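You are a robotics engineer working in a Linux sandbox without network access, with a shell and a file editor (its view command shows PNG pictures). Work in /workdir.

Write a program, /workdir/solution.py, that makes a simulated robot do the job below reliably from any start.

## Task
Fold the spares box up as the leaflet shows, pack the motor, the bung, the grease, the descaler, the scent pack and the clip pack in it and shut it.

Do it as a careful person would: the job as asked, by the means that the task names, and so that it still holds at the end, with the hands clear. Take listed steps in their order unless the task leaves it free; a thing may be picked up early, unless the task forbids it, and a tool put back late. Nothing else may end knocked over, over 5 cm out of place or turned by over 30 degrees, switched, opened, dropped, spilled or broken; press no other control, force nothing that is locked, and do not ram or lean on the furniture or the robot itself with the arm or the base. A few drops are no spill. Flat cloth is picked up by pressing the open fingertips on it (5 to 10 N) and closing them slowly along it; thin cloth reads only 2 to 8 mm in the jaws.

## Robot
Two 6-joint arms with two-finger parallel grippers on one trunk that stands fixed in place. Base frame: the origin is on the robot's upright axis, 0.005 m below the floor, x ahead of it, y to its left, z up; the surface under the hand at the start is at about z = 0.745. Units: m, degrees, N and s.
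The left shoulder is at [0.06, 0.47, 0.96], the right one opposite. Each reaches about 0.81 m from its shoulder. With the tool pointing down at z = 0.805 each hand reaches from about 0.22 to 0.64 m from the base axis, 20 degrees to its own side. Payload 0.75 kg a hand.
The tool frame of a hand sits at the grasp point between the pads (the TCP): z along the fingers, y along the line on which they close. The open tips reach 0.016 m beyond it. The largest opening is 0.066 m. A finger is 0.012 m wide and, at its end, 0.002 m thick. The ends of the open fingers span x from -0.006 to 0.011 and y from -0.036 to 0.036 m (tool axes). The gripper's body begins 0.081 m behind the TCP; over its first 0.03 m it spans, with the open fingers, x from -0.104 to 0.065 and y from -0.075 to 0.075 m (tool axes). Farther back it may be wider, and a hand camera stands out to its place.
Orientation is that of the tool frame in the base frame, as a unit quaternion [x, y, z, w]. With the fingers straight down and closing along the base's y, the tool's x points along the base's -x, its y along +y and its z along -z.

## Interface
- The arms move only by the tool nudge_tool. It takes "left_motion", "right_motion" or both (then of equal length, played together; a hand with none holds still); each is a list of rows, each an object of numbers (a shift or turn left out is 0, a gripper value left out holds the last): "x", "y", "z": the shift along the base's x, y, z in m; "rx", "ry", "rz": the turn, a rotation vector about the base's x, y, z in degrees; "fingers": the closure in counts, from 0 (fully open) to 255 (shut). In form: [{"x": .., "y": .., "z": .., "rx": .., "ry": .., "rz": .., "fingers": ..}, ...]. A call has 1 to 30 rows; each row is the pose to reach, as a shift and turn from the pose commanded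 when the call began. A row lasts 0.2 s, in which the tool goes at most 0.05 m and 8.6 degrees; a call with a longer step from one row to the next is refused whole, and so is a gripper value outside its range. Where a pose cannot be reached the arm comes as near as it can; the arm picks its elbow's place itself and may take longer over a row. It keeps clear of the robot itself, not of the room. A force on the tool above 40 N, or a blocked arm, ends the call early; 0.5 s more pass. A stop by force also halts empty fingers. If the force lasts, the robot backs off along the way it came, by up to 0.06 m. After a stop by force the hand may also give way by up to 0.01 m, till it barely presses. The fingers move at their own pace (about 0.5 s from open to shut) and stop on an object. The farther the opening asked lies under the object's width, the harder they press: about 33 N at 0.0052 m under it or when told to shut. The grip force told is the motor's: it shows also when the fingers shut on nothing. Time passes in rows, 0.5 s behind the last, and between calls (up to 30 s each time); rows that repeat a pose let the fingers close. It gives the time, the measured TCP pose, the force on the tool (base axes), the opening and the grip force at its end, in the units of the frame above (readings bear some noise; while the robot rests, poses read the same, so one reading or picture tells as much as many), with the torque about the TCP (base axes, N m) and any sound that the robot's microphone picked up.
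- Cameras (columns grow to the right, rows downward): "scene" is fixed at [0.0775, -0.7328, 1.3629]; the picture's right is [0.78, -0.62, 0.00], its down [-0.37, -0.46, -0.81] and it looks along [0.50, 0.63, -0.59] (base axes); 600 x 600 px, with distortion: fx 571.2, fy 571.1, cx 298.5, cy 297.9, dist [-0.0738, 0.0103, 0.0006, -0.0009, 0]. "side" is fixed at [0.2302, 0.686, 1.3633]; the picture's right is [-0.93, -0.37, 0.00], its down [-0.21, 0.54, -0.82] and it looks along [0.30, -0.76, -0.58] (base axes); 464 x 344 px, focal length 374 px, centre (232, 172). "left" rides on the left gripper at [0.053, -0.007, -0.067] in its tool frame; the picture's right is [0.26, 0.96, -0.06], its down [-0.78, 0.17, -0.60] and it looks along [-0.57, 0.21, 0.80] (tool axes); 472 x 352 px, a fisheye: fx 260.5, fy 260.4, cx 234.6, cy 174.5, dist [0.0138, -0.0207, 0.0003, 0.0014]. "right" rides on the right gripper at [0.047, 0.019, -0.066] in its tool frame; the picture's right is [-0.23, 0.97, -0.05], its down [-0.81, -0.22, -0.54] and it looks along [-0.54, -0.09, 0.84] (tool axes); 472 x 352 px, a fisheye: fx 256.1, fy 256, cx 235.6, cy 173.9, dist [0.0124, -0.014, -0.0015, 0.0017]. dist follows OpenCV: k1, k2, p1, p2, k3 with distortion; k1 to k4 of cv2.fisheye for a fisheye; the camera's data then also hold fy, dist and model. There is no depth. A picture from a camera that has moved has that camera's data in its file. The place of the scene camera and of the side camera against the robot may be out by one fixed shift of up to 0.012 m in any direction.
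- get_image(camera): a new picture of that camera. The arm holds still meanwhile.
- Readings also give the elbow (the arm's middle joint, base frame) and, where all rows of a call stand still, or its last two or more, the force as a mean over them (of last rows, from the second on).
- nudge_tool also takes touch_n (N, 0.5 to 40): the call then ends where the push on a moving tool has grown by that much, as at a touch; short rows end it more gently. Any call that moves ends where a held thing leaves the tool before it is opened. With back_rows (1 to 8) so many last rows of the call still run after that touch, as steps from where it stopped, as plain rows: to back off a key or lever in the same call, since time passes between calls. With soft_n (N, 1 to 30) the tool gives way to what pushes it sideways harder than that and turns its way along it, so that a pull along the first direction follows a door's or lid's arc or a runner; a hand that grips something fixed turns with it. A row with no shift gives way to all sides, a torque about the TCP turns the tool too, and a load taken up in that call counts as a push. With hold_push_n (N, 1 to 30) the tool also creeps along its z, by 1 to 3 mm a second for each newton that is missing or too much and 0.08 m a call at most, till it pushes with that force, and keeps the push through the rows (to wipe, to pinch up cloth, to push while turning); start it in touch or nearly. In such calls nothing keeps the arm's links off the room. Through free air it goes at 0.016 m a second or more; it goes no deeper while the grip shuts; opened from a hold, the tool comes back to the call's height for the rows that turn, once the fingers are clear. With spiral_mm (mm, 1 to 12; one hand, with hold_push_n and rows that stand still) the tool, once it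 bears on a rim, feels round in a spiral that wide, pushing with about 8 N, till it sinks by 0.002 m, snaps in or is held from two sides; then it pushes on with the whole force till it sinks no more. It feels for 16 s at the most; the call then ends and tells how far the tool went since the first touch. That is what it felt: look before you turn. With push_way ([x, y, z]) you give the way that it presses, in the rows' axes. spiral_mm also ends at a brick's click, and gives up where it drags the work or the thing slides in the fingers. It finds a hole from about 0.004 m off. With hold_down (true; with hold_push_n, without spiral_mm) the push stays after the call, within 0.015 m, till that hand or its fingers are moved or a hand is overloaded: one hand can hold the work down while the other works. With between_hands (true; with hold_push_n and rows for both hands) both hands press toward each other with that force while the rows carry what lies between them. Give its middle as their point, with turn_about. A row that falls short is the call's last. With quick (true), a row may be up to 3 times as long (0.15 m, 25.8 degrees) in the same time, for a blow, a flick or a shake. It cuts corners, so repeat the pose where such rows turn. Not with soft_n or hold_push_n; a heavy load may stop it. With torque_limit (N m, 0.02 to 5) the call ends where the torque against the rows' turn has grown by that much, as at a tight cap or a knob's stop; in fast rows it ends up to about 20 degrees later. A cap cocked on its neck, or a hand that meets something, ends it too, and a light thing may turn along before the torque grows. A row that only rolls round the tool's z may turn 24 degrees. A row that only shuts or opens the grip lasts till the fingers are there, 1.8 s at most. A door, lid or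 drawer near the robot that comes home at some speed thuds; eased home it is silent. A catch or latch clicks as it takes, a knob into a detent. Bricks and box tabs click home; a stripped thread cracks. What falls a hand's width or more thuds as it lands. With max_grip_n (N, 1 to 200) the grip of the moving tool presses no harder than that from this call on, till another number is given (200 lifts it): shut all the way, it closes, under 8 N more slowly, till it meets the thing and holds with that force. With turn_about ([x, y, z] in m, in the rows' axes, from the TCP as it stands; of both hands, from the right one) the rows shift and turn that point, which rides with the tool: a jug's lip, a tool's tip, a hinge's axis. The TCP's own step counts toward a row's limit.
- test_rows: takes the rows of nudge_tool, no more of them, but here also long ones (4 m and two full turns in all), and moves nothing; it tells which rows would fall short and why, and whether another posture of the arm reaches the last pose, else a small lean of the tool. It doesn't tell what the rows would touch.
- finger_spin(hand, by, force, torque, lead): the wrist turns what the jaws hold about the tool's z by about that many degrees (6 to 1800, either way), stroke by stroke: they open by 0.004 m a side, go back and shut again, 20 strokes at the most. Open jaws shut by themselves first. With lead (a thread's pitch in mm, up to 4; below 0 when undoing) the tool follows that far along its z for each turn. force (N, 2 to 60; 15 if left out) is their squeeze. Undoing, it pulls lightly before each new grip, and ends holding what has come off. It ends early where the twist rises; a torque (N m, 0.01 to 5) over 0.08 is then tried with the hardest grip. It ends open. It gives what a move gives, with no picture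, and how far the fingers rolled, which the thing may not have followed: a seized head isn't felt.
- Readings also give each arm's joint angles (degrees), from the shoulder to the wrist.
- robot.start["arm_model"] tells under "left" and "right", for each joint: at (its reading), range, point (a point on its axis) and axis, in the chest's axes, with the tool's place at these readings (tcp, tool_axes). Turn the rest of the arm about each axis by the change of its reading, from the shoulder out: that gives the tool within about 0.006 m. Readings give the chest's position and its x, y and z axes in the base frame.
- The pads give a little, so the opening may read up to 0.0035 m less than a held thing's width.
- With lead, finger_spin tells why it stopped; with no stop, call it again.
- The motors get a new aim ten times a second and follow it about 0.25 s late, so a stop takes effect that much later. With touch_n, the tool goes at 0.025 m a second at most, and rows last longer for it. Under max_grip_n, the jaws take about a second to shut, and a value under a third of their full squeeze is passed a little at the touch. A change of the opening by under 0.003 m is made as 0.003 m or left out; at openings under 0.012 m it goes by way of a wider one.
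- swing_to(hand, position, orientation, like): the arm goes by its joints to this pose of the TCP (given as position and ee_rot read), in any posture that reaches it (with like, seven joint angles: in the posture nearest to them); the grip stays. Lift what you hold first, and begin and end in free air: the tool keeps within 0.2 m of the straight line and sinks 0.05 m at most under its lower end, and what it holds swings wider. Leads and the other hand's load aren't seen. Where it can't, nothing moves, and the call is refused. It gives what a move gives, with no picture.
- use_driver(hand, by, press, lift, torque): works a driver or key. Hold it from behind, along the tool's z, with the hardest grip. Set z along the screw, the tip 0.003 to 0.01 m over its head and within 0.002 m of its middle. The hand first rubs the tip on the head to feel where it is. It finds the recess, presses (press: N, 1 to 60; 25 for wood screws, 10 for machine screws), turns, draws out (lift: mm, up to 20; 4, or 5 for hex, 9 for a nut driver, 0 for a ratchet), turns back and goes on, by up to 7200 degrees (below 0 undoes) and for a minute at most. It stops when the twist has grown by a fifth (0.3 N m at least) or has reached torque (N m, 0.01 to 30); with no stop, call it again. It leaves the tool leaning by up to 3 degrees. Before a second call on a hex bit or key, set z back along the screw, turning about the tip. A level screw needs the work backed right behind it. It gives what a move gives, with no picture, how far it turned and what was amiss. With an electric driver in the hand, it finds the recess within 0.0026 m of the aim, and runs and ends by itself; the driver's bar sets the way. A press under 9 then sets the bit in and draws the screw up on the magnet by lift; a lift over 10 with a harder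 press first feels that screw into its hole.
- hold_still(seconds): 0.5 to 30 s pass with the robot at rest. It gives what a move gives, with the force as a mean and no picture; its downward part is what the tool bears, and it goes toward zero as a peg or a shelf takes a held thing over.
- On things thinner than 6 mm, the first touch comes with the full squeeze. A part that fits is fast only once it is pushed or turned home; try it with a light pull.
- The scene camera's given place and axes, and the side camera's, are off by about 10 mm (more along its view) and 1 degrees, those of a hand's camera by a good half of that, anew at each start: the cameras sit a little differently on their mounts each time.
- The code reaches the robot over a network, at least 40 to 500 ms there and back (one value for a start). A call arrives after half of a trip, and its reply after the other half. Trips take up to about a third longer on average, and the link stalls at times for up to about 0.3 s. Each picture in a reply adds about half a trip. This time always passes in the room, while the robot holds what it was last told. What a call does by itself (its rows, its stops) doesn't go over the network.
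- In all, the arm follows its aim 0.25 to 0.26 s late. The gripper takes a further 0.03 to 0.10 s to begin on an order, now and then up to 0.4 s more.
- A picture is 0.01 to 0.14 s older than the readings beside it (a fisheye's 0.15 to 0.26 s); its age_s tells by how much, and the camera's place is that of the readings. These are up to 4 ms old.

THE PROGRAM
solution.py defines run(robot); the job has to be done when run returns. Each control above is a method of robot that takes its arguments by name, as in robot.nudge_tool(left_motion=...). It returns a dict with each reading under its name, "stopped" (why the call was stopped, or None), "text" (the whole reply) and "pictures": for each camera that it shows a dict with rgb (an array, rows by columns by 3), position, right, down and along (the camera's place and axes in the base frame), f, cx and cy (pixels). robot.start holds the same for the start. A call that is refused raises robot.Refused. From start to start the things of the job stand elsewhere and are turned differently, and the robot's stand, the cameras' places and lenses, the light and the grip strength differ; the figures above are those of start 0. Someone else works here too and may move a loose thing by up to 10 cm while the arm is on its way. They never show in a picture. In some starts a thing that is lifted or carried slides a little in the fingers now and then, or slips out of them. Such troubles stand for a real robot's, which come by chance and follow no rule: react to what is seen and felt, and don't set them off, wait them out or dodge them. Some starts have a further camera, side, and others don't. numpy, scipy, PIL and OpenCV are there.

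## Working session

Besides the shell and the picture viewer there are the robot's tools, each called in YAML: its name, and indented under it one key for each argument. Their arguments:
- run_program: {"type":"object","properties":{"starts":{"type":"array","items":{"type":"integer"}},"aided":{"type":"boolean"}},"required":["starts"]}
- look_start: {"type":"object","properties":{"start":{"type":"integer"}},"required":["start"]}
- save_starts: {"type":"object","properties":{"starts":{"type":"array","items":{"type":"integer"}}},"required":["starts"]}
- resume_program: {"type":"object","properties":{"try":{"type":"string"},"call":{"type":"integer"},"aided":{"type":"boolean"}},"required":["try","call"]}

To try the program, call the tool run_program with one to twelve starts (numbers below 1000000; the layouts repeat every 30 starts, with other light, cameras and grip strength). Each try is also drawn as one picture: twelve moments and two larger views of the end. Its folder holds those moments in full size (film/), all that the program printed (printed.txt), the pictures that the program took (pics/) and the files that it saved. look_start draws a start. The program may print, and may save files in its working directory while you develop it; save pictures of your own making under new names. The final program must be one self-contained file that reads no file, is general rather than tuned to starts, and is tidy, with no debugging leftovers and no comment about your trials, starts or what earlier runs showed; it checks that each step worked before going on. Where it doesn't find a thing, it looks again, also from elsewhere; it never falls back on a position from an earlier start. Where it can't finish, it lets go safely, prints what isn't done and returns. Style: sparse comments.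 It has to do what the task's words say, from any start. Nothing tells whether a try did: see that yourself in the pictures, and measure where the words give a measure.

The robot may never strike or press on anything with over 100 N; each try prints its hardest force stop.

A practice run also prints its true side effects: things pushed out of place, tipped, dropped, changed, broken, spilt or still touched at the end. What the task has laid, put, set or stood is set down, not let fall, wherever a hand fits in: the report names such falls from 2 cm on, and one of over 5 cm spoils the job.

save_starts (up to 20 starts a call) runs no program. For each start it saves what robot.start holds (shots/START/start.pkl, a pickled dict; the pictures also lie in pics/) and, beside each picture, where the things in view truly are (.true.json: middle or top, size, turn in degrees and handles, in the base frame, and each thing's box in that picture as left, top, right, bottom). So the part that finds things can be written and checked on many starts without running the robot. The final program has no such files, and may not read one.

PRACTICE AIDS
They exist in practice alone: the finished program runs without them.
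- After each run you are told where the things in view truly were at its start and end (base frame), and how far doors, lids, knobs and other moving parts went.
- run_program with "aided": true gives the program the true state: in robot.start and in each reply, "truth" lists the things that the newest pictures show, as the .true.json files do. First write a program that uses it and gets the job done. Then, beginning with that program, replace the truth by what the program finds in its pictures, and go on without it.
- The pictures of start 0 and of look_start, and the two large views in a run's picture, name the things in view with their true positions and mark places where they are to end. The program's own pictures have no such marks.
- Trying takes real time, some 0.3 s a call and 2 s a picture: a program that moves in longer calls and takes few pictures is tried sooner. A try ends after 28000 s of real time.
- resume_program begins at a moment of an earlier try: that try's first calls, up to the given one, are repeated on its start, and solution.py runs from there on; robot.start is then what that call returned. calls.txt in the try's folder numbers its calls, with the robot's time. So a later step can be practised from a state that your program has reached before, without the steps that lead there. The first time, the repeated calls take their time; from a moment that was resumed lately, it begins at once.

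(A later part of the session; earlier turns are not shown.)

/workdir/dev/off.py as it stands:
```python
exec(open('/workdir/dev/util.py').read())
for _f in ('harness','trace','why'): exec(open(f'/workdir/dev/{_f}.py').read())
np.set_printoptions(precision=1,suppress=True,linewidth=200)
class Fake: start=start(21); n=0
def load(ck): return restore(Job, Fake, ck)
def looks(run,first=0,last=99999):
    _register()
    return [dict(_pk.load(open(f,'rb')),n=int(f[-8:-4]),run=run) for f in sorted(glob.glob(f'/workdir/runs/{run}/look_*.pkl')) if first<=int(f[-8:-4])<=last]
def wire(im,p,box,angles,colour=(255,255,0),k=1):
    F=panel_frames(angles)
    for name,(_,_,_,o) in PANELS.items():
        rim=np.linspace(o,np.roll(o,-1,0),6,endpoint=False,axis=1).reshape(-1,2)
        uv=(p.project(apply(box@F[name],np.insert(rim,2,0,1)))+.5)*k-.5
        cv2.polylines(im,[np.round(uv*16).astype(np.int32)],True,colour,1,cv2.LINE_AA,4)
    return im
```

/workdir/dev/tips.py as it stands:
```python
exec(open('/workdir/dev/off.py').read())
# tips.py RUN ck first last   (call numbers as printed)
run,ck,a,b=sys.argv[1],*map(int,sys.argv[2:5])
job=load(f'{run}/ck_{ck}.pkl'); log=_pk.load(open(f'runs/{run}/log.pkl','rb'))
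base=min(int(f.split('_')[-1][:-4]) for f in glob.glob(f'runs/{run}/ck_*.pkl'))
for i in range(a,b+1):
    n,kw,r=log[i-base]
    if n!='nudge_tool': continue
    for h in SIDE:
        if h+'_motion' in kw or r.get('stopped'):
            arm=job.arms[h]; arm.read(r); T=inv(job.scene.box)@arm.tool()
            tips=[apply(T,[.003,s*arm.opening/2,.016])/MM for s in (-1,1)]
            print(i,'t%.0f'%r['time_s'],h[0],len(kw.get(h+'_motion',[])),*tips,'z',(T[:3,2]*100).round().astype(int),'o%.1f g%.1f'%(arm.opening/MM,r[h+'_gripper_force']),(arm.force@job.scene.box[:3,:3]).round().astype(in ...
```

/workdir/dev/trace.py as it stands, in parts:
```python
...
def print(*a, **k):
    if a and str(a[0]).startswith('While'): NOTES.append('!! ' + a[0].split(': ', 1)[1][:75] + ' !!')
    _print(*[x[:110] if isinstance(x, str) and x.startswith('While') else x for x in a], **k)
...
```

```bash
cd /workdir && cat src/l_shift.py src/m_walls.py; python3 dev/tips.py 073_start96 632 633 646;  python3 dev/tips.py 073_start69 689 690 697
```

```text
FRICTION_RADIUS = 0.155
# x, y (mm) and the direction into the card (degrees) of places on the blank's edge that a fingertip can push
PUSH_SPOTS = [(0, -188.3, 90), (50, -191.4, 90), (87.5, -170, 177), (116, -137.5, 90), (141.2, -98, 180), (143, -50, 180),
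              (143, 10, 180), (143, 62, 180), (141.2, 98, 180), (130, 205, 180), (130, 245, 180), (112, 269.6, -112),
              (76, 307, -165), (55, 328.8, -90), (0, 328.8, -90)]


def _pushes(steps=4):
    """For each push: the fingertip's frame on the blank, its travel, and the blank's motion step by step."""
    spots = sorted({(s * x, y, (90 + s * (way - 90)) % 360) for x, y, way in PUSH_SPOTS for s in (-1, 1)})
    pushes = []
    for (x, y, way), askew in ((spot, askew) for spot in spots for askew in (0, -18, 18)):
        contact, force = flat(x * MM, y * MM, 0, way), rot(EZ, way + askew)[:, 0]
        lever = contact[:3, 3] - MASS_CENTRE
        spin = np.cross(lever, force)[2] / FRICTION_RADIUS ** 2 + 1e-3
        pivot = MASS_CENTRE + np.cross(EZ, force) / spin
        for travel in np.array([10, 18, 28, 42, 60, 85, 115, 150]) * MM:
            turn = np.degrees(travel / np.linalg.norm(contact[:3, 3] - pivot)) * np.sign(spin)
            pushes.append((contact, travel + abs(askew) * MM, [hinge(pivot, EZ, a) for a in np.linspace(0, turn, steps + 1)]))
    return map(np.array, zip(*pushes))


PUSH_CONTACTS, PUSH_EFFORTS, PUSH_MOTIONS = _pushes()


def misplacement(box, place):
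    """Below 1 where the blank lies well enough."""
    turn = (heading(box) - heading(place) + 180) % 360 - 180
    return np.sqrt((((box - place)[..., :2, 3] / [0.014, 0.025]) ** 2).sum(-1) + (turn / 4.5) ** 2)


def first_push(box, place, footing, room, barred):
    """The first of a few pushes that bring the blank to its place; footing and room are maps for fingertip and card."""
    rim = np.vstack([OUTLINE[0][::8], MASS_CENTRE])
    boxes, costs, firsts, best = box[None], np.zeros(1), None, (3 * misplacement(box, place), None)
    for _ in range(5):
        starts = apply(boxes, apply(PUSH_CONTACTS, -0.012 * EX))
        i, k = np.nonzero(TABLE_GRID.read(footing, starts) & (~barred if firsts is None else True))
        after, cost = boxes[i] @ PUSH_MOTIONS[k, -1], costs[i] + 1 + PUSH_EFFORTS[k] / 0.2
        order = np.argsort(cost + 0.5 * misplacement(after, place))[:12000]
        paths = boxes[i[order], None] @ PUSH_MOTIONS[k[order], 1:]
        fine = TABLE_GRID.read(footing, (paths @ PUSH_CONTACTS[k[order], None])[..., :3, 3]).all(1)
        rooms = TABLE_GRID.read(room, apply(paths[:, 1::2], rim))
        order = order[fine & rooms[..., :-1, 0].all((1, 2)) & rooms[..., -1, 1].all(1)]
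        if not len(order):
            break
        cells = np.round(np.column_stack([after[order, :2, 3] / 0.008, heading(after[order]) / 2]))
        order = order[np.sort(np.unique(cells, axis=0, return_index=True)[1])[:400]]
        boxes, costs, firsts = after[order], cost[order], k[order] if firsts is None else firsts[i[order]]
        totals = costs + 3 * misplacement(boxes, place)
        best = min(best, (totals.min(), firsts[totals.argmin()]), key=lambda b: b[0])
    return best[1]


class Shifter(Packer):
    """Pushes the flat blank to where both hands can work on it."""

    def choose_place(self):
        """The hands' roles, the working place, and a first place with table under the near ear's end."""
        self.near = -1 if self.scene.box[0, 0] > 0 else 1
        self.fore = self.arms["right" if self.near < 0 else "left"]
        self.aft = self.other(self.fore)
        places = flat(np.arange(0.4, 0.445, 0.005), 0, self.scene.box[2, 3], 90 + 90 * self.near)
        depths = TABLE_GRID.read(self.scene.inland, (places @ shift([0.125 * self.near, -0.15, 0]))[:, :3, 3])
        self.place, self.first_place = places[0], places[np.minimum(depths, 0.015).argmax()]

    def plan_push(self, arm, contacts):
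        """The shut fingertips come down beside the blank and slide along the table."""
        frames = np.concatenate([contacts[0] @ shift([(-0.012, 0, 0.015), (-0.012, 0, 0)]), contacts]) @ shift(-HALF_CARD * MM * EZ)
        R = self.reachable(arm, contacts[2, :3, 3])
        R = R[R[:, 2, 2] < -0.55]
        corners, edges = finger_edges(0, 0)
        points = np.vstack([corners, corners + 5 * MM * edges]) @ R.transpose(0, 2, 1) @ contacts[2, :3, :3]
        heights = points[..., 2] - points[..., 2].min(1, keepdims=True)
        lead = np.where(heights < 1.5 * MM, points[..., 0], -1).max(1)
        overhang = ((points[..., 0] - lead[:, None]) / (heights + 0.1 * MM)).max(1)
        offsets = np.column_stack([lead, points[:, :4, 1].mean(1), points[..., 2].min(1)]) @ contacts[2, :3, :3].T
        paths = frame(R[:, None], frames[:, :3, 3] - offsets[:, None])
        i, score = self.choose(arm, paths, -3 * overhang ** 2 - 1 - R[:, 2, 2], 0, None, ("table", *PANELS))
        return i is not None and Stroke(arm, paths[i], 0, score)

    def push_blank(self):
        scene, barred = self.scene, np.zeros(len(PUSH_EFFORTS), bool)
        points = TABLE_GRID.points(scene.table + 0.008)
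        gaps = scene.gaps(points, np.zeros(1), only=[*scene.blocks, *scene.things])
        span = np.min([np.linalg.norm(TABLE_GRID.xy - arm.shoulder[:2], axis=-1) for arm in self.arms.values()], 0)
        footing = (scene.inland > 0.008) & (points[..., 0] > STAND_FRONT + 0.05) & (gaps > 0.022) & (span < 0.73)
        room = np.dstack([gaps > 0.012, scene.inland > 0.05])
        for _ in range(12):
            k = first_push(scene.box, self.first_place, footing, room, barred)
            if k is None:
                break
            strokes = [self.plan_push(arm, scene.box @ PUSH_MOTIONS[k] @ PUSH_CONTACTS[k]) for arm in self.arms.values()]
            stroke = max(filter(None, strokes), key=lambda s: s.score, default=None)
            if stroke and stroke.score > -2.5:
                return self.push(stroke, PUSH_MOTIONS[k, -1])
            barred |= apart(PUSH_CONTACTS, PUSH_CONTACTS[k])[0] < MM
        self.set_aside(min(scene.things, key=lambda t: off_blank(scene.box, t.pose[:3, 3]) + t.staged))

    def push(self, stroke, motion):
        """The fingertips slide on the table, or just over it where friction would wedge them in."""
        arm, poses = stroke.arm, stroke.poses[1:]
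        self.park(self.other(arm))
        self.approach(stroke)
        self.follow(arm, poses[:1], step=0.005, rest=0)
        self.lean(arm, -2.5 * EZ)
        ways, rise = unit(np.diff(poses[:, :3, 3], axis=0)), arm.yielding(EZ)
        wedging = (ways @ rise).max() / rise[2]
        level, lift, press = (arm.tool() - poses[0])[2, 3], 0.7 * MM * (wedging > 0.45), 2 * (wedging <= 0.45)
        count = int(apart(poses[0], poses[-1])[0] / (0.015 if wedging > 0.15 else 0.04)) + 1
        for done in np.linspace(0, len(ways) - 1e-6, count + 1)[1:]:
            goal, way = between(*poses[int(done):][:2], done % 1), ways[int(done)]
            self.follow(arm, [shift(EZ * (level + lift)) @ goal], (0.5 + press / 2) * way - press * EZ, step=0.007)
            for _ in range(3):
                if arm.force @ way < -12 and arm.force[2] > 10:
                    level, lift, press = (arm.tool() - goal)[2, 3], lift + MM, 0
                    self.follow(arm, [shift(EZ * (lift + MM)) @ arm.tool(), shift(EZ * (level + lift)) @ goal], step=0.005)
            lift -= max(0, (arm.tool() - goal)[2, 3] - level - 1.2 * MM)
        self.follow(arm, [shift(0.02 * EZ - 0.008 * ways[-1]) @ arm.tool()], rest=0)
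        self.scene.box = self.scene.box @ motion
        self.inspect(arm)
FRONT = ["front", "rim", "inner"]
LID = ["back", "lid", "flap", ("wing", 1), ("wing", -1)]
SIDES = [("side", 1), ("side", -1)]
FRONT_EARS = [("front ear", 1), ("front ear", -1)]
BACK_EARS = [("back ear", 1), ("back ear", -1)]
TIPPING = 8.5
# front wall, rim, inner wall (degrees), tilt of the hand, opening (mm)
ROLL_KEYS = [(90, 0, 0, 28, 60), (90, 20, 10, 25, 60), (90, 48, 12, 22, 60), (90, 72, 18, 18, 56),
             (90, 72, 40, 8, 47), (90, 75, 60, 0, 38), (90, 85, 65, 0, 29)]
# rim, inner wall (degrees), lean of the hand, squeeze (mm)
SQUEEZE_KEYS = [(92, 56, 14, 1), (92, 68, 14, 2), (84, 82, 9, 3), (75, 97, 4, 4), (72, 108, 0, 5), (80, 100, 5, 4)]


def with_ears(s):
    return [("side", s), ("front ear", s), ("back ear", s)]


def on_inner_wall(front, rim, inner):
    """The spot of the inner wall that the finger pushes, in the frame of the front wall's crease."""
    return (rot(EZ, front) @ [51, 0, 0] + rot(EZ, front + rim) @ [6.6, 0, 0]
            + rot(EZ, front + rim + inner) @ [36, -HALF_CARD - 2 * (rim + inner < 100), 0]) * MM


class Builder(Shifter):
    """Folds the walls up and locks the front one."""

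    def lift_side(self, s):
        arm, ear, spots = self.fore, ("front ear", s), [(0, 20), (0, 0), (0, 45), (0, 68)]
        if self.scene.angles[ear] < 8:
            self.pry(self.braced(arm, lambda avoid: self.plan_pry(arm, ear, [-s * 115], 33, avoid), spots, 24), 4)
        elif self.scene.angles[ear] < 26:
            self.wedge(self.braced(arm, lambda avoid: self.plan_wedge(arm, ear, 55, avoid), spots, 24))
        else:
            stroke = self.braced(arm, lambda avoid: self.plan_smoothing(arm, ear, avoid), spots, 24)
            self.begin(stroke)
            self.follow(arm, stroke.poses[1:], step=0.005)
            self.scene.angles[ear] = 18
        self.inspect(arm, ("side", s), ear)

    def plan_smoothing(self, arm, ear, avoid):
        """The shut fingertips stroke down an ear that stands too steeply to lift its side wall."""
        tips = np.array([(-20, 70, 0), (-20, 28, 0), (18, 20, 0)] + [(36, 2, 0)] * 6 + [(36, 50, 0)]) * MM
        states = [{}] * 3 + [{ear: 0}] * 7
        return self.plan_jaws(arm, self.scene.crease(ear) @ frame(rot(EZ, 80), tips), [-ear[1] * 115], [0] * len(tips), states,
                              ["table", *PANELS], avoid, name=ear)

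    def plan_draw(self, arm, side, angle, avoid):
        """An upright finger draws a side wall up by its edge."""
        rest, H, radius = self.scene.angles[side], self.scene.crease(side), 38 * MM
        angles = np.r_[rest, rest, np.linspace(rest, angle, 7)]
        tips = [rot(EZ, bend) @ [51.4 * MM if bend < 90 else radius, -2 * MM, 0] - EY * 13.4 * MM * (bend < 90) for bend in angles]
        tips = np.maximum(tips, [-1, 5 * MM, 0]) - EX * MAX_OPENING / 2
        tips[:2] += np.array([(9, 25, 0), (9, 0, 0)]) * MM
        stroke = self.plan_jaws(arm, H @ frame(rot(EZ, 90), tips), [side[1] * 40, side[1] * 55], [MAX_OPENING] * len(angles),
                                [{side: a} for a in angles], ["table", "bottom", *with_ears(side[1])], avoid, name=side,
                                angles=angles, radius=radius,
                                normals=(H[:3, :3] @ turned(2, np.radians(np.maximum(angles, 65))))[..., 1])
        if stroke:
            stroke.tip[1] = np.sign(stroke.poses[0, :3, 1] @ H[:3, 0]) * MAX_OPENING / 2
        return stroke

    def draw_side(self, side):
        arm = self.fore
        stroke = self.braced(arm, lambda avoid: self.plan_draw(arm, side, 115, avoid), [(0, 25), (0, 45), (0, 68)], 22)
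        self.begin(stroke, exact=True)
        self.sweep(stroke)
        self.inspect(arm, side)

    def plan_crimp(self, arm, name, angle):
        """One fingertip pins the card to the table, and the other finger draws a side wall or a wing over toward it."""
        parent, rest, length = PANELS[name][0], self.scene.angles[name], extent(name, [name])[1][0]
        foot = max(7 * MM - length, length * np.cos(np.radians(rest)) + 8 * MM - MAX_OPENING)
        angle = min(angle, 131 - np.degrees(np.arcsin(0.8 * foot / length)))
        keys = [(1, rest, 90, 0.06), (1, rest, 90, 0), (0.5, rest, 90, 0), (0, rest, 90, 0),
                (0, max(rest, 80), 94, 0), (0, 95, 105, 0), (0, 110, 117, 0), (0, 122, 125, 0), (0, angle, 125, 0)]
        frames, openings, states = [], [], []
        for raised, bend, hand, height in keys:
            across, pin = -rot(EZ, hand)[:, 1], np.array([foot, height + 2.5 * MM, 0])
            way = -rot(EZ, max(hand, bend))[:, 1]
            span = (rot(EZ, bend) @ [length, -HALF_CARD * MM, 0] - pin) @ way / (across @ way)
            openings.append(MAX_OPENING if hand == 90 else min(span, MAX_OPENING))
            states.append({name: bend, **{n: raised * self.scene.angles[n] for n in ("back", "lid") if parent == "lid"}})
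            frames.append(self.scene.crease(name, states[-1]) @ frame(rot(EZ, hand), pin + across * openings[-1] / 2))
        spots = -name[1] * np.array([225, 205] if parent == "lid" else [50, 35, 20, 0, -25])
        return self.plan_jaws(arm, np.array(frames), spots, openings, states, ("table", parent, name), None)

    def crimp(self, name, angle):
        stroke = self.single_handed(lambda arm: self.plan_crimp(arm, name, angle))
        arm, poses, openings = stroke.arm, stroke.poses, stroke.openings
        self.follow(arm, poses[1:4], np.outer([0, -0.5, -2], EZ), rest=0)
        self.lean(arm, -17 * EZ, 0.5)
        self.follow(arm, poses[4:8], -17 * EZ, step=0.004, turn=3, opening=openings[4:8], rest=0)
        press = -EZ * np.clip(44 - np.linalg.norm(arm.force), 6, 17)
        self.follow(arm, poses[8:], press, step=0.002, opening=openings[8:], rest=15)
        self.bends[name] = stroke.states[-1][name]
        self.scene.angles.update({**stroke.states[-1], name: sprung_back(self.bends[name])})
        outward = shift(self.scene.crease(name)[:3, 0] * 7 * MM)
        self.follow(arm, outward @ [*poses[7:2:-1], shift(0.06 * EZ) @ poses[3]], np.outer([0.75, 0.7, 0.6, 0.35, 0, 0], press),
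                    opening=[*openings[7:2:-1], MAX_OPENING])
        self.inspect(arm, *(with_ears(name[1]) if name in SIDES else stroke.states[-1]))

    def slide_held(self, arm, place):
        T = arm.tool()
        self.follow(arm, [place @ inv(self.scene.box) @ T], step=0.006, turn=2, rest=3)
        box = arm.tool() @ inv(T) @ self.scene.box
        self.scene.box = flat(*box[:2, 3], place[2, 3], heading(box))

    def drag_box(self):
        """Take the box by its near side wall and draw it to the working place."""
        side, motion = ("side", self.near), self.place @ inv(self.scene.box)
        spots = [(40, 0, -self.near * y) for y in (30, 0, -30)]
        stroke = self.single_handed(lambda arm: self.plan_pinch(arm, side, with_ears(self.near), spots, 0.04, motion=motion))
        self.pinch(stroke)
        self.slide_held(stroke.arm, self.place)
        self.let_go(stroke.arm)
        self.inspect(stroke.arm)

    def plan_ear(self, arm, ear, angle, avoid):
        """One finger turns an ear in, while the other backs the side wall from outside."""
        H, start = self.scene.crease(ear), self.scene.angles[ear]
        angles, up = np.r_[start, start, np.linspace(start, angle, 7)], np.sign(H[2, 2]) * EZ
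        turns, states = turned(2, np.radians(angles)), [{ear: a} for a in angles]
        best = None
        for lean, finger in ((a, f) for a in np.radians(range(20, 46, 5)) for f in (-1, 1)):
            way = -np.sin(lean) * EX - np.cos(lean) * up
            R = aim(way, finger * np.cross(EY, way))
            corners, edges = finger_edges(finger, 0)
            corners, edges = (corners - TIP) @ R.T, edges @ R.T
            outline = np.vstack([corners, corners + edges * 25 * MM / (edges @ up)[:, None]])
            back = (turns[:, :, 1] @ outline.T).max(1) + HALF_CARD * MM
            back[:2] += 9 * MM
            places = turns[:, :, 0] * 42 * MM - turns[:, :, 1] * back[:, None] + up * 116 * MM
            places[0] += up * 0.04
            openings = places[:, 1] + np.interp(angles, [115, 135], [9, HALF_CARD]) * MM
            poses = H @ placed(R, TIP, places - np.outer(openings / 2, EY))
            i, score = self.choose(arm, poses[None], -3 * (np.array([lean]) - 0.6) ** 2, openings, states, with_ears(ear[1]), 0,
                                   avoid, best.score if best else -np.inf)
            if i is not None:
                best = Stroke(arm, poses, openings[0], score, name=ear, states=states, angles=angles, openings=openings,
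                              normals=turns[:, :, 1] @ H[:3, :3].T)
        return best

    def braced_for_ear(self, ear, planner):
        arm, end = (self.fore, 1) if ear in FRONT_EARS else (self.aft, -1)
        return self.braced(arm, lambda avoid: planner(arm, avoid), [(0, end * y) for y in (30, 50, 10, 68)], 16)

    def turn_ear(self, ear):
        """A fingertip pushes an ear in, low down so as not to tip the side wall."""
        spots = [(48, np.sign(extent(ear, [ear])[1][2]) * x) for x in (108, 118)]
        stroke = self.braced_for_ear(ear, lambda arm, avoid: self.plan_sweep(arm, ear, [ear], spots, 106, avoid))
        self.begin(stroke)
        self.sweep(stroke)
        self.inspect(stroke.arm, ear, ("side", ear[1]))

    def crease_ear(self, ear, angle):
        stroke = self.braced_for_ear(ear, lambda arm, avoid: self.plan_ear(arm, ear, angle, avoid))
        arm, poses, openings = stroke.arm, stroke.poses, stroke.openings
        self.begin(stroke, exact=True)
        self.follow(arm, poses[1:], stroke.normals[1:] * 0.5, step=0.005, opening=openings[1:], rest=8)
        self.bends[ear], self.scene.angles[ear] = angle, sprung_back(angle)
        last = max(2, int(np.searchsorted(stroke.angles, sprung_back(angle))) - 1)
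        back = [*range(len(poses) - 2, last - 1, -1)]
        self.follow(arm, [*poses[back], shift(EZ * 0.04) @ poses[last]], step=0.007, opening=openings[back + [last]])
        self.inspect(arm, ear, ("side", ear[1]))

    def tip_and_sweep(self, holder, pivot, name, panels, spots, angle):
        """The holding hand tips the box about a crease, so that the other can get under a flat wall and lift it."""
        arm, T, H = self.other(holder), holder.tool(), self.scene.crease(pivot)
        lying = self.scene.angles[name] < TIPPING
        self.scene.angles[name] = max(self.scene.angles[name], TIPPING + 1)
        stroke = needed(self.plan_sweep(arm, name, panels, spots, angle, self.beside(arm)))
        if lying:
            self.follow(holder, [hinge(H[:3, 3], H[:3, 2], -TIPPING) @ T], step=0.005, turn=2)
        self.travel(arm, shift(0.012 * EZ) @ stroke.poses[0], stroke.opening, exact=True, near=stroke.route[0])
        self.follow(arm, stroke.poses[:3], step=0.006)
        self.follow(holder, [T], -4 * EZ, step=0.005, turn=2)
        self.sweep(stroke, 3)
        self.inspect(arm, name)

    def hold_side(self, side, angle):
        """The hand at the lid's end holds the box by a side wall, at that angle."""
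        arm = self.aft
        if arm.holds != side:
            self.withdraw(self.fore)
            self.let_go(arm)
            spots = [(40, 0, -side[1] * y) for y in (0, 20, 35)]
            self.grasp = needed(self.plan_pinch(arm, side, with_ears(side[1]), spots, 0.04, needed(self.plan_roll(46)).balls))
            self.approach(self.grasp)
            self.pinch(self.grasp)
        H = self.scene.crease(side)
        self.follow(arm, [hinge(H[:3, 3], H[:3, 2], angle - 90) @ self.grasp.poses[2]], -4 * EZ, step=0.003)
        self.scene.angles[side] = min(angle, 89)

    def raise_front(self):
        self.hold_side(("side", self.near), 88)
        panels, radius = (FRONT, 90) if self.scene.angles["rim"] + self.scene.angles["inner"] < 20 else (FRONT[:2], 42)
        self.tip_and_sweep(self.aft, ("side", -self.near), "front", panels, [(radius, -self.near * x) for x in (50, 15, -20)], 91)

    def astride(self, tip, tilt, opening, way):
        """The hand over the front wall with its inner fingertip at a point in the frame of that wall's crease."""
        along, across = rot(EZ, -90 - tilt)[:, 0], rot(EZ, 180 - tilt)[:, 0]
        place = tip - across * opening / 2 - along * 16 * MM + EZ * self.near * 10 * MM
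        return self.scene.crease("front") @ frame(aim(along, way * EZ), place)

    def plan_roll(self, start, avoid=None):
        """The inner finger draws the wall up, or the outer one if the wall is already hooked over."""
        rolled = [self.scene.angles[name] for name in FRONT[1:]]
        hooked = sum(rolled) > 70
        tilt = np.interp(sum(rolled), [0, 69, 70, 110, 150], [28, 21, 32, 16, 5])
        share = np.interp(sum(rolled), [0, 70], [0.23, 0.75])
        keys = [(front, *rolled, tilt + share * (90 - front), 66 if hooked else np.interp(front, [18, 31], [28, 60]))
                for front in (start - 12, start, (start + 90) / 2, 90)]
        keys += [key for key in ROLL_KEYS[1:-3] if key[1] + key[2] > sum(rolled) and not hooked] + ROLL_KEYS[-3:]
        openings, tips = np.array([key[4] for key in keys]) * MM, [on_inner_wall(*key[:3]) for key in keys]
        if hooked:
            tips[:4] = [rot(EZ, key[0]) @ [42, -HALF_CARD, 0] * MM - rot(EZ, -key[3])[:, 0] * MAX_OPENING for key in keys[:4]]
        paths = np.array([[self.astride(tip, key[3], key[4] * MM, way) for tip, key in zip(tips, keys)] for way in (-1, 1)])
        states = [dict(zip(FRONT, (max(key[0], start), *key[1:3]))) for key in keys]
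        forces = [rot(EZ, front + min(rim + inner, 85) * (opening < 66))[:, 1] * (front > start) * (3.4 if rim > 10 else 1.8)
                  for front, rim, inner, _, opening in keys]
        i, score = self.choose(self.fore, paths, np.zeros(2), openings, states, FRONT + FRONT_EARS, 0, avoid)
        return i is not None and Stroke(self.fore, paths[i], openings[0], score, openings=openings, way=2 * i - 1,
                                        forces=forces @ self.scene.crease("front")[:3, :3].T)

    def roll_front(self):
        """Roll the front wall over the ears and squeeze it, so that its tabs come to their slots."""
        arm, within_reach = self.fore, self.place @ flat(0.005 * self.near, 0.015, 0, -3 * self.near)
        if misplacement(self.scene.box, within_reach) > 0.7:
            self.hold_side(("side", self.near), 88)
            self.slide_held(self.aft, within_reach)
        self.let_go(self.aft)
        self.scene.angles.update({side: min(self.scene.angles[side], 84) for side in SIDES})
        self.inspect(arm, *SIDES, "front")
        side = min(SIDES, key=self.scene.angles.get)
        self.hold_side(side, 91)
        stroke = needed(self.plan_roll(min(self.scene.angles["front"], 60), self.beside(arm)))
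        self.begin(stroke)
        self.follow(arm, stroke.poses[1:-2], stroke.forces[1:-2], step=0.005, opening=stroke.openings[1:-2])
        self.hold_side(side, 88)
        self.follow(arm, stroke.poses[-2:], stroke.forces[-2:], step=0.004, opening=stroke.openings[-2:])
        poses, openings = [], []
        for rim, inner, lean, squeeze in SQUEEZE_KEYS:
            tip = on_inner_wall(90, rim, inner)
            span = (tip - np.array([HALF_CARD, 51, 0]) * MM) @ rot(EZ, 180 + lean)[:, 0]
            poses.append(self.astride(tip, -lean, span, stroke.way))
            openings.append(span - squeeze * MM)
        for press in (3, 6):
            for pose, opening in zip(poses, openings):
                self.follow(arm, [pose], -press * EZ, step=0.002, turn=2, opening=opening, rest=3)
            if arm.opening < 0.013:
                break
        self.follow(arm, poses[4:5], step=0.002, turn=2, opening=0.03, rest=3)
        self.follow(arm, [shift(EZ * 0.05) @ poses[4]])
        self.scene.angles.update(front=90, rim=80, inner=100)
        self.scene.angles.update(dict.fromkeys(FRONT_EARS + SIDES, 89))
        self.inspect(arm, *FRONT)

    def plan_rim_press(self, arm):
        """The flank of the shut fingers lies across the front wall's rim."""
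        box, spots = self.scene.box, np.array([(0, -74, 53.6), (-20 * self.near, -74, 53.6)]) * MM
        R = self.reachable(arm, apply(box, spots[0]))
        R, spots = pairs(R[(abs(R[:, 2, 2] + 0.5) < 0.1) & (abs(R[:, 2, 0]) < 0.1) & (R[:, :, 2] @ box[:3, 1] > 0.6)], spots)
        down = placed(R, (np.array([3, 0, -2]) - 9 * np.sign(R[:, 2, 1:2]) * EY) * MM, apply(box, spots))
        paths = np.stack([shift(EZ * 0.015) @ down, down], 1)
        i, score = self.choose(arm, paths, R[:, :, 2] @ box[:3, 1] - 1, 0, None, PANELS, 0, self.beside(arm))
        return i is not None and Stroke(arm, paths[i], 0, score)

    def lock_front(self, force):
        arm, way = self.fore, 0.15 * self.scene.box[:3, 1] - EZ
        self.hold_side(self.aft.holds if self.aft.holds in SIDES else ("side", self.near), 88)
        stroke = needed(self.plan_rim_press(arm))
        self.follow(self.aft, [self.aft.tool()], -8 * EZ)
        self.begin(stroke, exact=True)
        self.follow(arm, stroke.poses[1:], step=0.005)
        for peak in np.linspace(21, force, 4):
            self.lean(arm, 10 * way, 0.3)
            self.lean(arm, peak * way, 0.3)
            if self.clicks >= 2:
                break
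        self.follow(arm, [arm.tool(), stroke.poses[0]])
        self.inspect(arm, *FRONT)
        if self.clicks >= 2:
            self.scene.angles.update(dict.fromkeys(FRONT, 90))

    def raise_back(self):
        arm = self.fore
        if arm.holds != "front":
            self.let_go(arm)
            self.withdraw(self.aft)
            stroke = needed(self.plan_pinch(arm, "front", FRONT + FRONT_EARS, [(33, 3.3, 0), (48, 3.3, 0)], 0.035))
            self.approach(stroke, exact=True)
            self.pinch(stroke, 6 * MM, 12 * MM)
        panels, radius = (LID, 225) if self.scene.angles["flap"] < 20 else (LID[:2], 195)
        self.scene.angles["lid"] = 0
        self.tip_and_sweep(arm, "front", "back", panels, [(radius, 0)], 100)
633 t1790 l 30 [-37.1 296.1 243.8] [-99.6 305.3 225.4] z [ 11 -68 -72] o65.8 g0.1 [-5 -1 -2] 
634 t1796 l 27 [ -4.9 267.1  89.2] [ -4.9 301.9  33.3] z [-17 -84 -52] o65.8 g0.1 [-5  1  3] 
636 t1802 r 18 [  -5.  -116.    34.7] [  -5.  -116.    34.7] z [-17  78 -60] o0.0 g21.1 [-7 -3  3] 
637 t1803 r 4 [ -4.5 -86.2  35.5] [ -4.5 -86.2  35.5] z [-17  78 -60] o0.0 g21.2 [-7 -3  3] 
638 t1810 l 30 [ 16.9  94.5 222.3] [ 16.7 106.6 157.1] z [-12 -98 -18] o66.3 g2.0 [-7 21  3] 
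639 t1811 l 3 [ 27.3  85.7 221.8] [ 27.   94.6 155.8] z [-10 -99 -13] o66.6 g2.4 [-9 31  6] 
640 t1813 l 22 [ 37.9 102.7 214.1] [ 37.6 106.4 148.2] z [  -8 -100   -6] o66.0 g0.8 [ 2  2 -1] stopped in row 7 (left hand): the force on the tool passed i
640 t1813 r 0 [  28.3 -128.4   29.3] [  28.3 -128.4   29.3] z [-10  78 -62] o0.0 g21.1 [ 3 -2  0] stopped in row 7 (left hand): the force on the tool passed i
641 t1818 l 19 [-71.6 333.3 236.4] [ -6.2 340.  236.5] z [  4 -42 -91] o65.8 g0.1 [ 6 -2  1] 
642 t1825 r 30 [ -1.2  46.1 128.3] [-34.5  -9.3 115.9] z [ 14  14 -98] o65.8 g0.0 [ -8 -10  -1] 
643 t1830 r 19 [-56.8 138.7 152.1] [-31.7  78.9 162.8] z [ 63  13 -76] o65.8 g0.1 [1 2 3] 
645 t1845 r 10 [ 11.4  75.8 181.1] [ 24.4  15.6 158. ] z [ 30  40 -87] o65.8 g0.1 [ 9 11 -1] 
690 t1928 l 30 [-63.4 164.5  79.4] [-37.1 224.9  81.6] z [ 20  -5 -98] o65.9 g0.0 [ 4 -5 -3] 
691 t1933 l 21 [-60.1 223.8  60.6] [-126.   223.7   59.8] z [   1    0 -100] o65.9 g0.0 [ 3 -4 -2] 
693 t1936 l 8 [-59.9 222.7   1.7] [-125.8  223.4    0.9] z [   1   -1 -100] o65.9 g0.0 [ 1 -4  1] 
694 t1937 l 4 [-59.5 223.    1.3] [-124.9  223.7   -0.3] z [   2   -2 -100] o65.5 g0.0 [-1  2 27] 
695 t1941 l 16 [-62.1 223.2   2.3] [-87.1 223.6  17.2] z [-51  -1 -86] o29.1 g0.1 [ 3 -2  2] stopped in row 16 (left hand): the force on the tool passed 
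695 t1941 r 0 [ -52.7 -358.2  231.6] [-116.9 -343.3  231.3] z [ 10  41 -91] o65.9 g0.1 [-2  0 -2] stopped in row 16 (left hand): the force on the tool passed 
696 t1942 l 2 [-54.8 219.6   2.2] [-99.8 220.8  29. ] z [-51  -1 -86] o52.4 g0.0 [-2  1 12] 
697 t1944 l 6 [-51.8 219.   52.3] [-98.6 220.   79.2] z [-50  -1 -87] o54.0 g0.0 [ 0  1 -4] 
```

```bash
cd /workdir && cat src/b_kin.py; python3 - <<'P'
import pickle
log=pickle.load(open('runs/073_start96/log.pkl','rb'))
for i in list(range(633,642))+list(range(659,675)):
    n,kw,r=log[i]
    if n=='nudge_tool' and 'left_motion' in kw: print(i,len(kw['left_motion']),r['left_joint angles'],r['left_position'],r['left_force'],r['left_wrist_torque'],r['stopped'])
import json
print(log[0][2]['arm_model']['left'])
P
```

```text
SHOULDER = np.array([0.06, 0.47, 0.96])
UPPER_ARM = np.array([0.05955, 0.0, 0.3])
FOREARM, WRIST = 0.3, 0.1997
JOINT_RANGE = np.radians([[-175, 175], [-104, 70], [2, 178], [-175, 175], [-105, 126], [-175, 175]])
EASY_POSTURE = np.radians([0, 0, 90, 0, 90, 0])
SIDE = {"left": 1, "right": -1}


def joints_of(reading, hand):
    """The six moving joints in radians, with the same senses for both arms."""
    q = np.radians(np.delete(np.array(reading[hand + "_joint angles"], float), 2))
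    return q * [-SIDE[hand], 1, 1, -SIDE[hand], 1, -SIDE[hand]]


def chain(hand, q):
    """Tool pose, and a point and the axis of each joint."""
    q = np.moveaxis(q, -1, 0)
    R2 = turned(2, q[0]) @ turned(1, q[1])
    R3 = R2 @ turned(1, q[2])
    R5 = R3 @ turned(2, q[3]) @ turned(1, q[4])
    shoulder = SHOULDER * [1, SIDE[hand], 1] + 0 * R2[..., 0]
    elbow = shoulder + R2 @ UPPER_ARM
    wrist = elbow + R3[..., 2] * FOREARM
    tool = frame(R5 @ turned(2, q[5]), wrist + R5[..., 2] * WRIST)
    points = np.stack([shoulder, shoulder, elbow, wrist, wrist, wrist], -2)
    axes = np.stack([EZ + 0 * wrist, R2[..., 1], R2[..., 1], R3[..., 2], R5[..., 1], R5[..., 2]], -2)
    return tool, points, axes


def solve_arm(hand, T, near=None):
    """Joint angles for tool poses, and the reach that is left in metres."""
    d = T[..., :3, 3] - T[..., :3, 2] * WRIST - SHOULDER * [1, SIDE[hand], 1]
    span, upper = np.linalg.norm(d, axis=-1), np.linalg.norm(UPPER_ARM)
    crook = np.arctan2(UPPER_ARM[0], UPPER_ARM[2])
    at_shoulder = np.arccos(np.clip((upper ** 2 + span ** 2 - FOREARM ** 2) / (2 * upper * span), -1, 1))
    at_elbow = np.arccos(np.clip((upper ** 2 + FOREARM ** 2 - span ** 2) / (2 * upper * FOREARM), -1, 1))
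    q = [np.arctan2(d[..., 1], d[..., 0]), np.arctan2(np.hypot(d[..., 0], d[..., 1]), d[..., 2]) - at_shoulder - crook,
         np.pi - at_elbow + crook]
    W = turned(1, -q[1] - q[2]) @ turned(2, -q[0]) @ T[..., :3, :3]
    q = np.stack(q + [np.arctan2(W[..., 1, 2], W[..., 0, 2]), np.arccos(np.clip(W[..., 2, 2], -1, 1)),
                      np.arctan2(W[..., 2, 1], -W[..., 2, 0])], -1)
    near, weights = (EASY_POSTURE, [0, 0, 0, 1, 0.5, 0]) if near is None else (near, np.ones(6))
    a, b = [o - 2 * np.pi * np.round((o - near) / (2 * np.pi))
            for o in (q, q * [1, 1, 1, 1, -1, 1] + [0, 0, 0, np.pi, 0, np.pi])]
    return np.where((abs(a - near) @ weights < abs(b - near) @ weights)[..., None], a, b), upper + FOREARM - span


def posture_margin(q, spare):
    """1 or more for an easy posture, below 0 for one that cannot be used."""
    limits = np.degrees(np.minimum(q - JOINT_RANGE[:, 0], JOINT_RANGE[:, 1] - q).min(-1))
    bend = np.abs(np.degrees(q[..., 4]))
    return np.minimum((spare - 0.004) / 0.025, np.min([(limits - 4) / 15, (bend - 9) / 15, (102 - bend) / 8], 0))


def aim(z, x):
    """Tool orientation with its fingers along z and its camera side toward x."""
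    z = unit(z)
    y = unit(np.cross(z, x))
    return np.column_stack([np.cross(y, z), y, z])


def pointing(azimuth, tilt, roll):
    """Tool orientation: fingers tilted from straight down toward the azimuth, then rolled.

    At roll 0 the hand camera is underneath, on the side away from the azimuth."""
    return turned(2, np.radians(azimuth)) @ turned(1, np.radians(180 - tilt)) @ turned(2, np.radians(roll))


def _orientations(step=10):
    ways = [(azimuth, tilt, roll) for tilt in range(0, 101, step) for roll in range(0, 360, 15)
            for azimuth in np.linspace(0, 360, 1 + round(360 / step * np.sin(np.radians(tilt))), endpoint=False)]
    return pointing(*np.transpose(ways))


ORIENTATIONS = _orientations()
633 30 [3.2, -18.4, 0.0, 134.8, 51.8, 58.7, 55.8] [0.3284, 0.3204, 0.9893] [-4.8, -1.1, -1.9] [0.05, 0.0, 0.1] None
634 27 [-1.5, 33.5, 0.0, 118.2, 68.0, 65.5, -55.3] [0.4008, 0.31, 0.8081] [-5.3, 0.9, 3.3] [-0.08, 0.09, -0.06] None
638 30 [21.0, 29.8, 0.0, 107.7, 97.6, 69.2, -47.4] [0.4321, 0.129, 0.9336] [-8.1, 20.2, 2.8] [2.77, 0.04, -0.24] None
639 3 [21.7, 32.6, 0.0, 105.4, 101.2, 70.1, -49.1] [0.4426, 0.1197, 0.9317] [-10.7, 30.4, 6.0] [4.12, 0.15, -0.48] None
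640 22 [19.2, 36.0, 0.0, 105.4, 104.1, 75.0, -53.8] [0.4522, 0.1352, 0.9223] [1.7, 2.5, -0.7] [0.38, -0.11, 0.02] stopped in row 7 (left hand): the force on the tool passed its limit at 40 N (the readings are from after the stop); the commanded pose is now the measured one
641 19 [7.6, -12.9, 0.0, 120.4, 27.6, 65.1, -83.8] [0.3554, 0.3457, 0.9968] [5.8, -2.2, 1.0] [-0.06, -0.07, 0.13] None
659 30 [23.6, -13.5, 0.0, 113.7, 34.3, 82.7, 48.2] [0.2713, 0.2562, 1.0467] [-4.0, 0.7, -1.2] [0.12, 0.09, -0.01] None
660 25 [0.4, 34.6, 0.0, 113.9, 65.5, 67.0, -52.5] [0.4107, 0.3, 0.8108] [2.7, 1.0, 2.1] [-0.05, 0.13, -0.02] None
664 30 [25.9, 31.0, 0.0, 103.2, 96.8, 71.2, -44.4] [0.4116, 0.0901, 0.9481] [-6.5, 4.8, 2.3] [0.17, 0.01, -0.02] None
665 3 [28.4, 33.8, 0.0, 100.7, 102.1, 72.7, -46.5] [0.412, 0.0678, 0.9526] [-6.2, 4.5, 2.7] [0.17, 0.02, 0.03] None
666 22 [29.7, 35.5, 0.0, 99.1, 68.4, 49.9, -23.1] [0.414, 0.1049, 0.8284] [-5.9, 5.1, 2.8] [-0.13, 0.05, -0.07] None
667 11 [34.9, 40.0, 0.0, 91.8, 61.0, 46.1, -11.6] [0.4133, 0.0703, 0.8069] [-4.7, 7.0, 2.9] [-0.14, 0.06, 0.01] None
670 10 [38.2, 41.3, 0.0, 86.3, 46.3, 46.5, 5.0] [0.4108, 0.0609, 0.8001] [-5.3, 8.5, 6.5] [-0.19, -0.06, 0.02] None
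{'at': [60.74, 18.71, 0.0, 66.29, 0.01, 96.4, 60.56], 'range': [[-175.0, 175.0], [-104.0, 70.0], [0.0, 0.0], [2.0, 178.0], [-175.0, 175.0], [-105.0, 126.0], [-175.0, 175.0]], 'point': [[0.06, 0.47, -0.048], [0.06, 0.47, 0.0], [0.06, 0.47, 0.0], [0.1346, 0.3368, 0.265], [0.232, 0.163, 0.2825], [0.2807, 0.0761, 0.2912], [0.2794, 0.0783, 0.1865]], 'axis': [[0.0, 0.0, -1.0], [0.8724, 0.4888, 0.0], [0.0, 0.0, 0.0], [0.8724, 0.4888, 0.0], [-0.487, 0.8691, -0.0872], [0.8724, 0.4888, -0.0003], [0.0122, -0.0212, 0.9997]], 'slides': [False, False, False, False, False, False, False], 'tcp': [0.2783, 0.0804, 0.0915], 'tool_axes': [[-0.9999, 0.0022, 0.0114], [0.0024, 0.9998, 0.0212], [-0.0114, 0.0212, -0.9997]]}
```

```bash
cd /workdir && cat > dev/forces.py <<'P'
import pickle,glob,re,sys,numpy as np,collections
top=collections.defaultdict(list)
for d in sorted(sum([glob.glob('/workdir/runs/%s_start*'%r) for r in sys.argv[1:]],[])):
    try: log=pickle.load(open(d+'/log.pkl','rb'))
    except Exception: continue
    st=[(int(l.split()[0][1:]),' '.join(l.split()[1:3 if l.split()[1]=='crimp' else 2])) for l in open(d+'/trace.txt')]
    for (a,name),(b,_) in zip(st,st[1:]+[(len(log)-1,'')]):
        f=[max(np.linalg.norm(r[h+'_force']) for h in ('left','right')) for n,kw,r in log[a+1:b+1] if n=='nudge_tool' and 'left_force' in r]
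        if f: top[name].append((max(f),d[-11:],[round(x) for x in f if x>15]))
for k,v in top.items():
    v.sort(reverse=True); print(k,len(v),'median %.0f'%v[len(v)//2][0],[(x[1][-2:],x[2][:6]) for x in v[:4] if x[0]>27])
P
python3 dev/forces.py 070 071 073
```

```text
start 22 median 16 []
set_aside 45 median 9 []
push_blank 60 median 11 [('72', [17, 16, 32])]
lift_side 90 median 26 [('49', [27, 28, 27, 27, 28, 28]), ('58', [27, 27, 26, 27, 26, 26]), ('49', [28, 27, 27, 27, 27, 27]), ('48', [25, 26, 25, 25, 25, 26])]
draw_side 44 median 24 []
crimp S- 45 median 29 [('57', [31, 23]), ('96', [31, 25]), ('51', [18, 31, 23]), ('51', [17, 31, 25])]
crimp S+ 44 median 19 [('67', [16, 30, 23]), ('67', [28, 27])]
turn_ear 88 median 17 []
crease_ear 88 median 16 []
raise_front 23 median 13 []
roll_front 36 median 15 []
lock_front 19 median 21 []
raise_back 34 median 12 []
pack 144 median 13 []
turn_panel 62 median 9 []
crimp W+ 23 median 22 [('67', [21, 38, 23])]
crimp W- 23 median 35 [('81', [20, 41, 25]), ('51', [16, 40, 22]), ('66', [15, 25, 38, 26]), ('66', [21, 37, 24])]
lift_lid 21 median 11 []
shut_lid 31 median 13 [('89', [34, 30, 24, 22, 22, 21]), ('96', [22, 33])]
recover 40 median 8 []
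drag_box 5 median 11 []
search 1 median 10 []
```

```bash
cd /workdir && for s in 81 64 87 67; do for w in W+ W-; do n=$(grep -m1 "crimp $w" runs/073_start$s/trace.txt | cut -d' ' -f1 | tr -d '#'); echo $s $w; python3 dev/tips.py 073_start$s $n $((n+3)) $((n+8)) | grep -v " 30 \[" | tail -5| head -4; done; done
```

```text
81 W+
601 t1555 l 4 [ 52.3 229.8   2.7] [118.1 230.2   2.5] z [  0  18 -98] o65.8 g0.1 [-4  3 19] 
602 t1558 l 14 [ 55.5 230.1   3.5] [ 79.6 230.7  20.3] z [ 56  16 -81] o29.4 g0.1 [ 1  3 22] 
603 t1563 l 22 [ 58.6 229.6   3.9] [ 68.  229.8  10.5] z [ 57  16 -81] o11.5 g3.9 [ 5  1 19] 
604 t1567 l 18 [ 60.5 229.   63.2] [126.3 228.7  63.4] z [  0  17 -98] o65.8 g0.1 [ 0  0 -4] 
81 W-
612 t1591 l 15 [-55.6 224.5   3.3] [-82.1 224.6  21.6] z [-57   0 -82] o32.2 g0.1 [-17  12  35] 
613 t1594 l 23 [-59.1 223.1   9.5] [-65.3 223.2  13.9] z [-59   0 -81] o7.6 g24.0 [-8  4 16] stopped in row 14 (left hand): the held thing left the tool;
613 t1594 r 0 [ -38.5 -362.5  228.3] [-102.9 -348.9  228.1] z [  9  41 -91] o65.8 g0.1 [6 1 1] stopped in row 14 (left hand): the held thing left the tool;
614 t1597 l 10 [-53.5 222.8   3.2] [-62.7 222.9   9.6] z [-57   0 -82] o11.2 g1.1 [-10   6  21] 
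64 W+
639 t1780 l 21 [ 58.4 229.1  10.1] [ 64.7 229.3  14.6] z [ 57  16 -81] o7.7 g19.0 [ 4  0 17] stopped in row 9 (left hand): the held thing left the tool; 
639 t1780 r 0 [ -18.2 -367.2  233.9] [ -83.1 -355.3  233.2] z [  8  41 -91] o66.0 g0.1 [5 1 1] stopped in row 9 (left hand): the held thing left the tool; 
640 t1783 l 13 [ 54.  229.3   3.4] [ 63.2 229.4   9.8] z [ 57  16 -81] o11.2 g1.2 [ 4  1 23] 
640 t1783 r 13 [ -19.2 -367.9  233.4] [ -84.1 -355.9  232.9] z [  8  41 -91] o66.0 g0.1 [6 0 1] 
64 W-
647 t1807 l 8 [-54.  225.8   1.9] [-119.5  225.4    1.6] z [   1    0 -100] o65.5 g0.0 [-5  7 11] 
648 t1809 l 4 [-54.  226.    1.7] [-120.   225.8    0.5] z [   2    0 -100] o66.0 g0.0 [ 3 -2 16] 
649 t1813 l 16 [-56.4 225.4   2.5] [-79.1 225.5  17.8] z [-56   0 -83] o27.4 g0.0 [-14  10  33] 
650 t1818 l 21 [-57.2 225.3   2.9] [-66.4 225.4   9.3] z [-57   0 -82] o11.2 g5.0 [-10   6  18] 
87 W+
583 t1586 l 15 [ 51.2 230.2   2.2] [ 76.8 230.6  19.9] z [ 56  16 -81] o31.1 g0.0 [ 1  2 22] 
584 t1588 l 21 [ 56.3 230.6   9.3] [ 62.6 230.8  13.7] z [ 57  16 -81] o7.7 g18.9 [ 4  0 16] stopped in row 9 (left hand): the held thing left the tool; 
584 t1588 r 0 [ -27.3 -361.7  233.8] [ -91.7 -349.2  233.5] z [  8  41 -91] o65.6 g0.1 [5 2 1] stopped in row 9 (left hand): the held thing left the tool; 
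585 t1592 l 13 [ 53.7 229.7   2.5] [ 62.6 229.9   8.7] z [ 56  16 -81] o10.8 g26.8 [ 2  3 24] 
87 W-
592 t1618 l 8 [-53.3 226.1   0.8] [-118.6  226.     0.3] z [   1    0 -100] o65.3 g0.1 [-6  6 12] 
593 t1620 l 4 [-53.2 226.1   0.6] [-118.4  226.1   -0.6] z [   2   -1 -100] o65.2 g0.0 [-1  0 26] 
594 t1624 l 16 [-52.8 225.4   1.3] [-77.9 225.6  18.1] z [-56   0 -83] o30.2 g0.1 [-13  10  31] 
595 t1629 l 21 [-53.2 225.6   1.6] [-62.6 225.6   8.2] z [-57   0 -82] o11.5 g2.8 [-10   7  21] 
67 W+
594 t1731 r 4 [123.5 225.5   2.6] [ 58.  225.8   3. ] z [  -1    0 -100] o65.5 g0.0 [ 1  0 21] 
595 t1735 r 16 [ 80.5 225.9  18.2] [ 59.5 225.9   3.8] z [ 56   0 -83] o25.4 g0.1 [14 11 34] 
596 t1740 r 21 [ 69.5 225.6  10.9] [ 59.9 225.6   4. ] z [ 58   0 -81] o11.8 g7.1 [10  8 19] 
597 t1745 r 18 [131.4 223.9  62.1] [ 65.5 223.5  62.2] z [   0   -1 -100] o65.9 g0.1 [ 0  0 -5] 
67 W-
585 t1696 r 4 [-118.   229.2    3.9] [-52.1 229.2   3.8] z [  0  17 -99] o65.9 g0.0 [-1  1 19] 
586 t1700 r 14 [-77.3 229.6  21.3] [-52.8 229.1   4.3] z [-56  16 -81] o29.8 g0.0 [ 3  4 26] 
587 t1705 r 21 [-63.  229.1  10.9] [-54.1 228.9   4.6] z [-56  15 -81] o10.9 g22.1 [ 1  5 24] 
588 t1709 r 18 [-126.6  229.    62.5] [-60.7 229.   62.3] z [  0  17 -99] o65.9 g0.0 [ 0 -1 -4] 
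```

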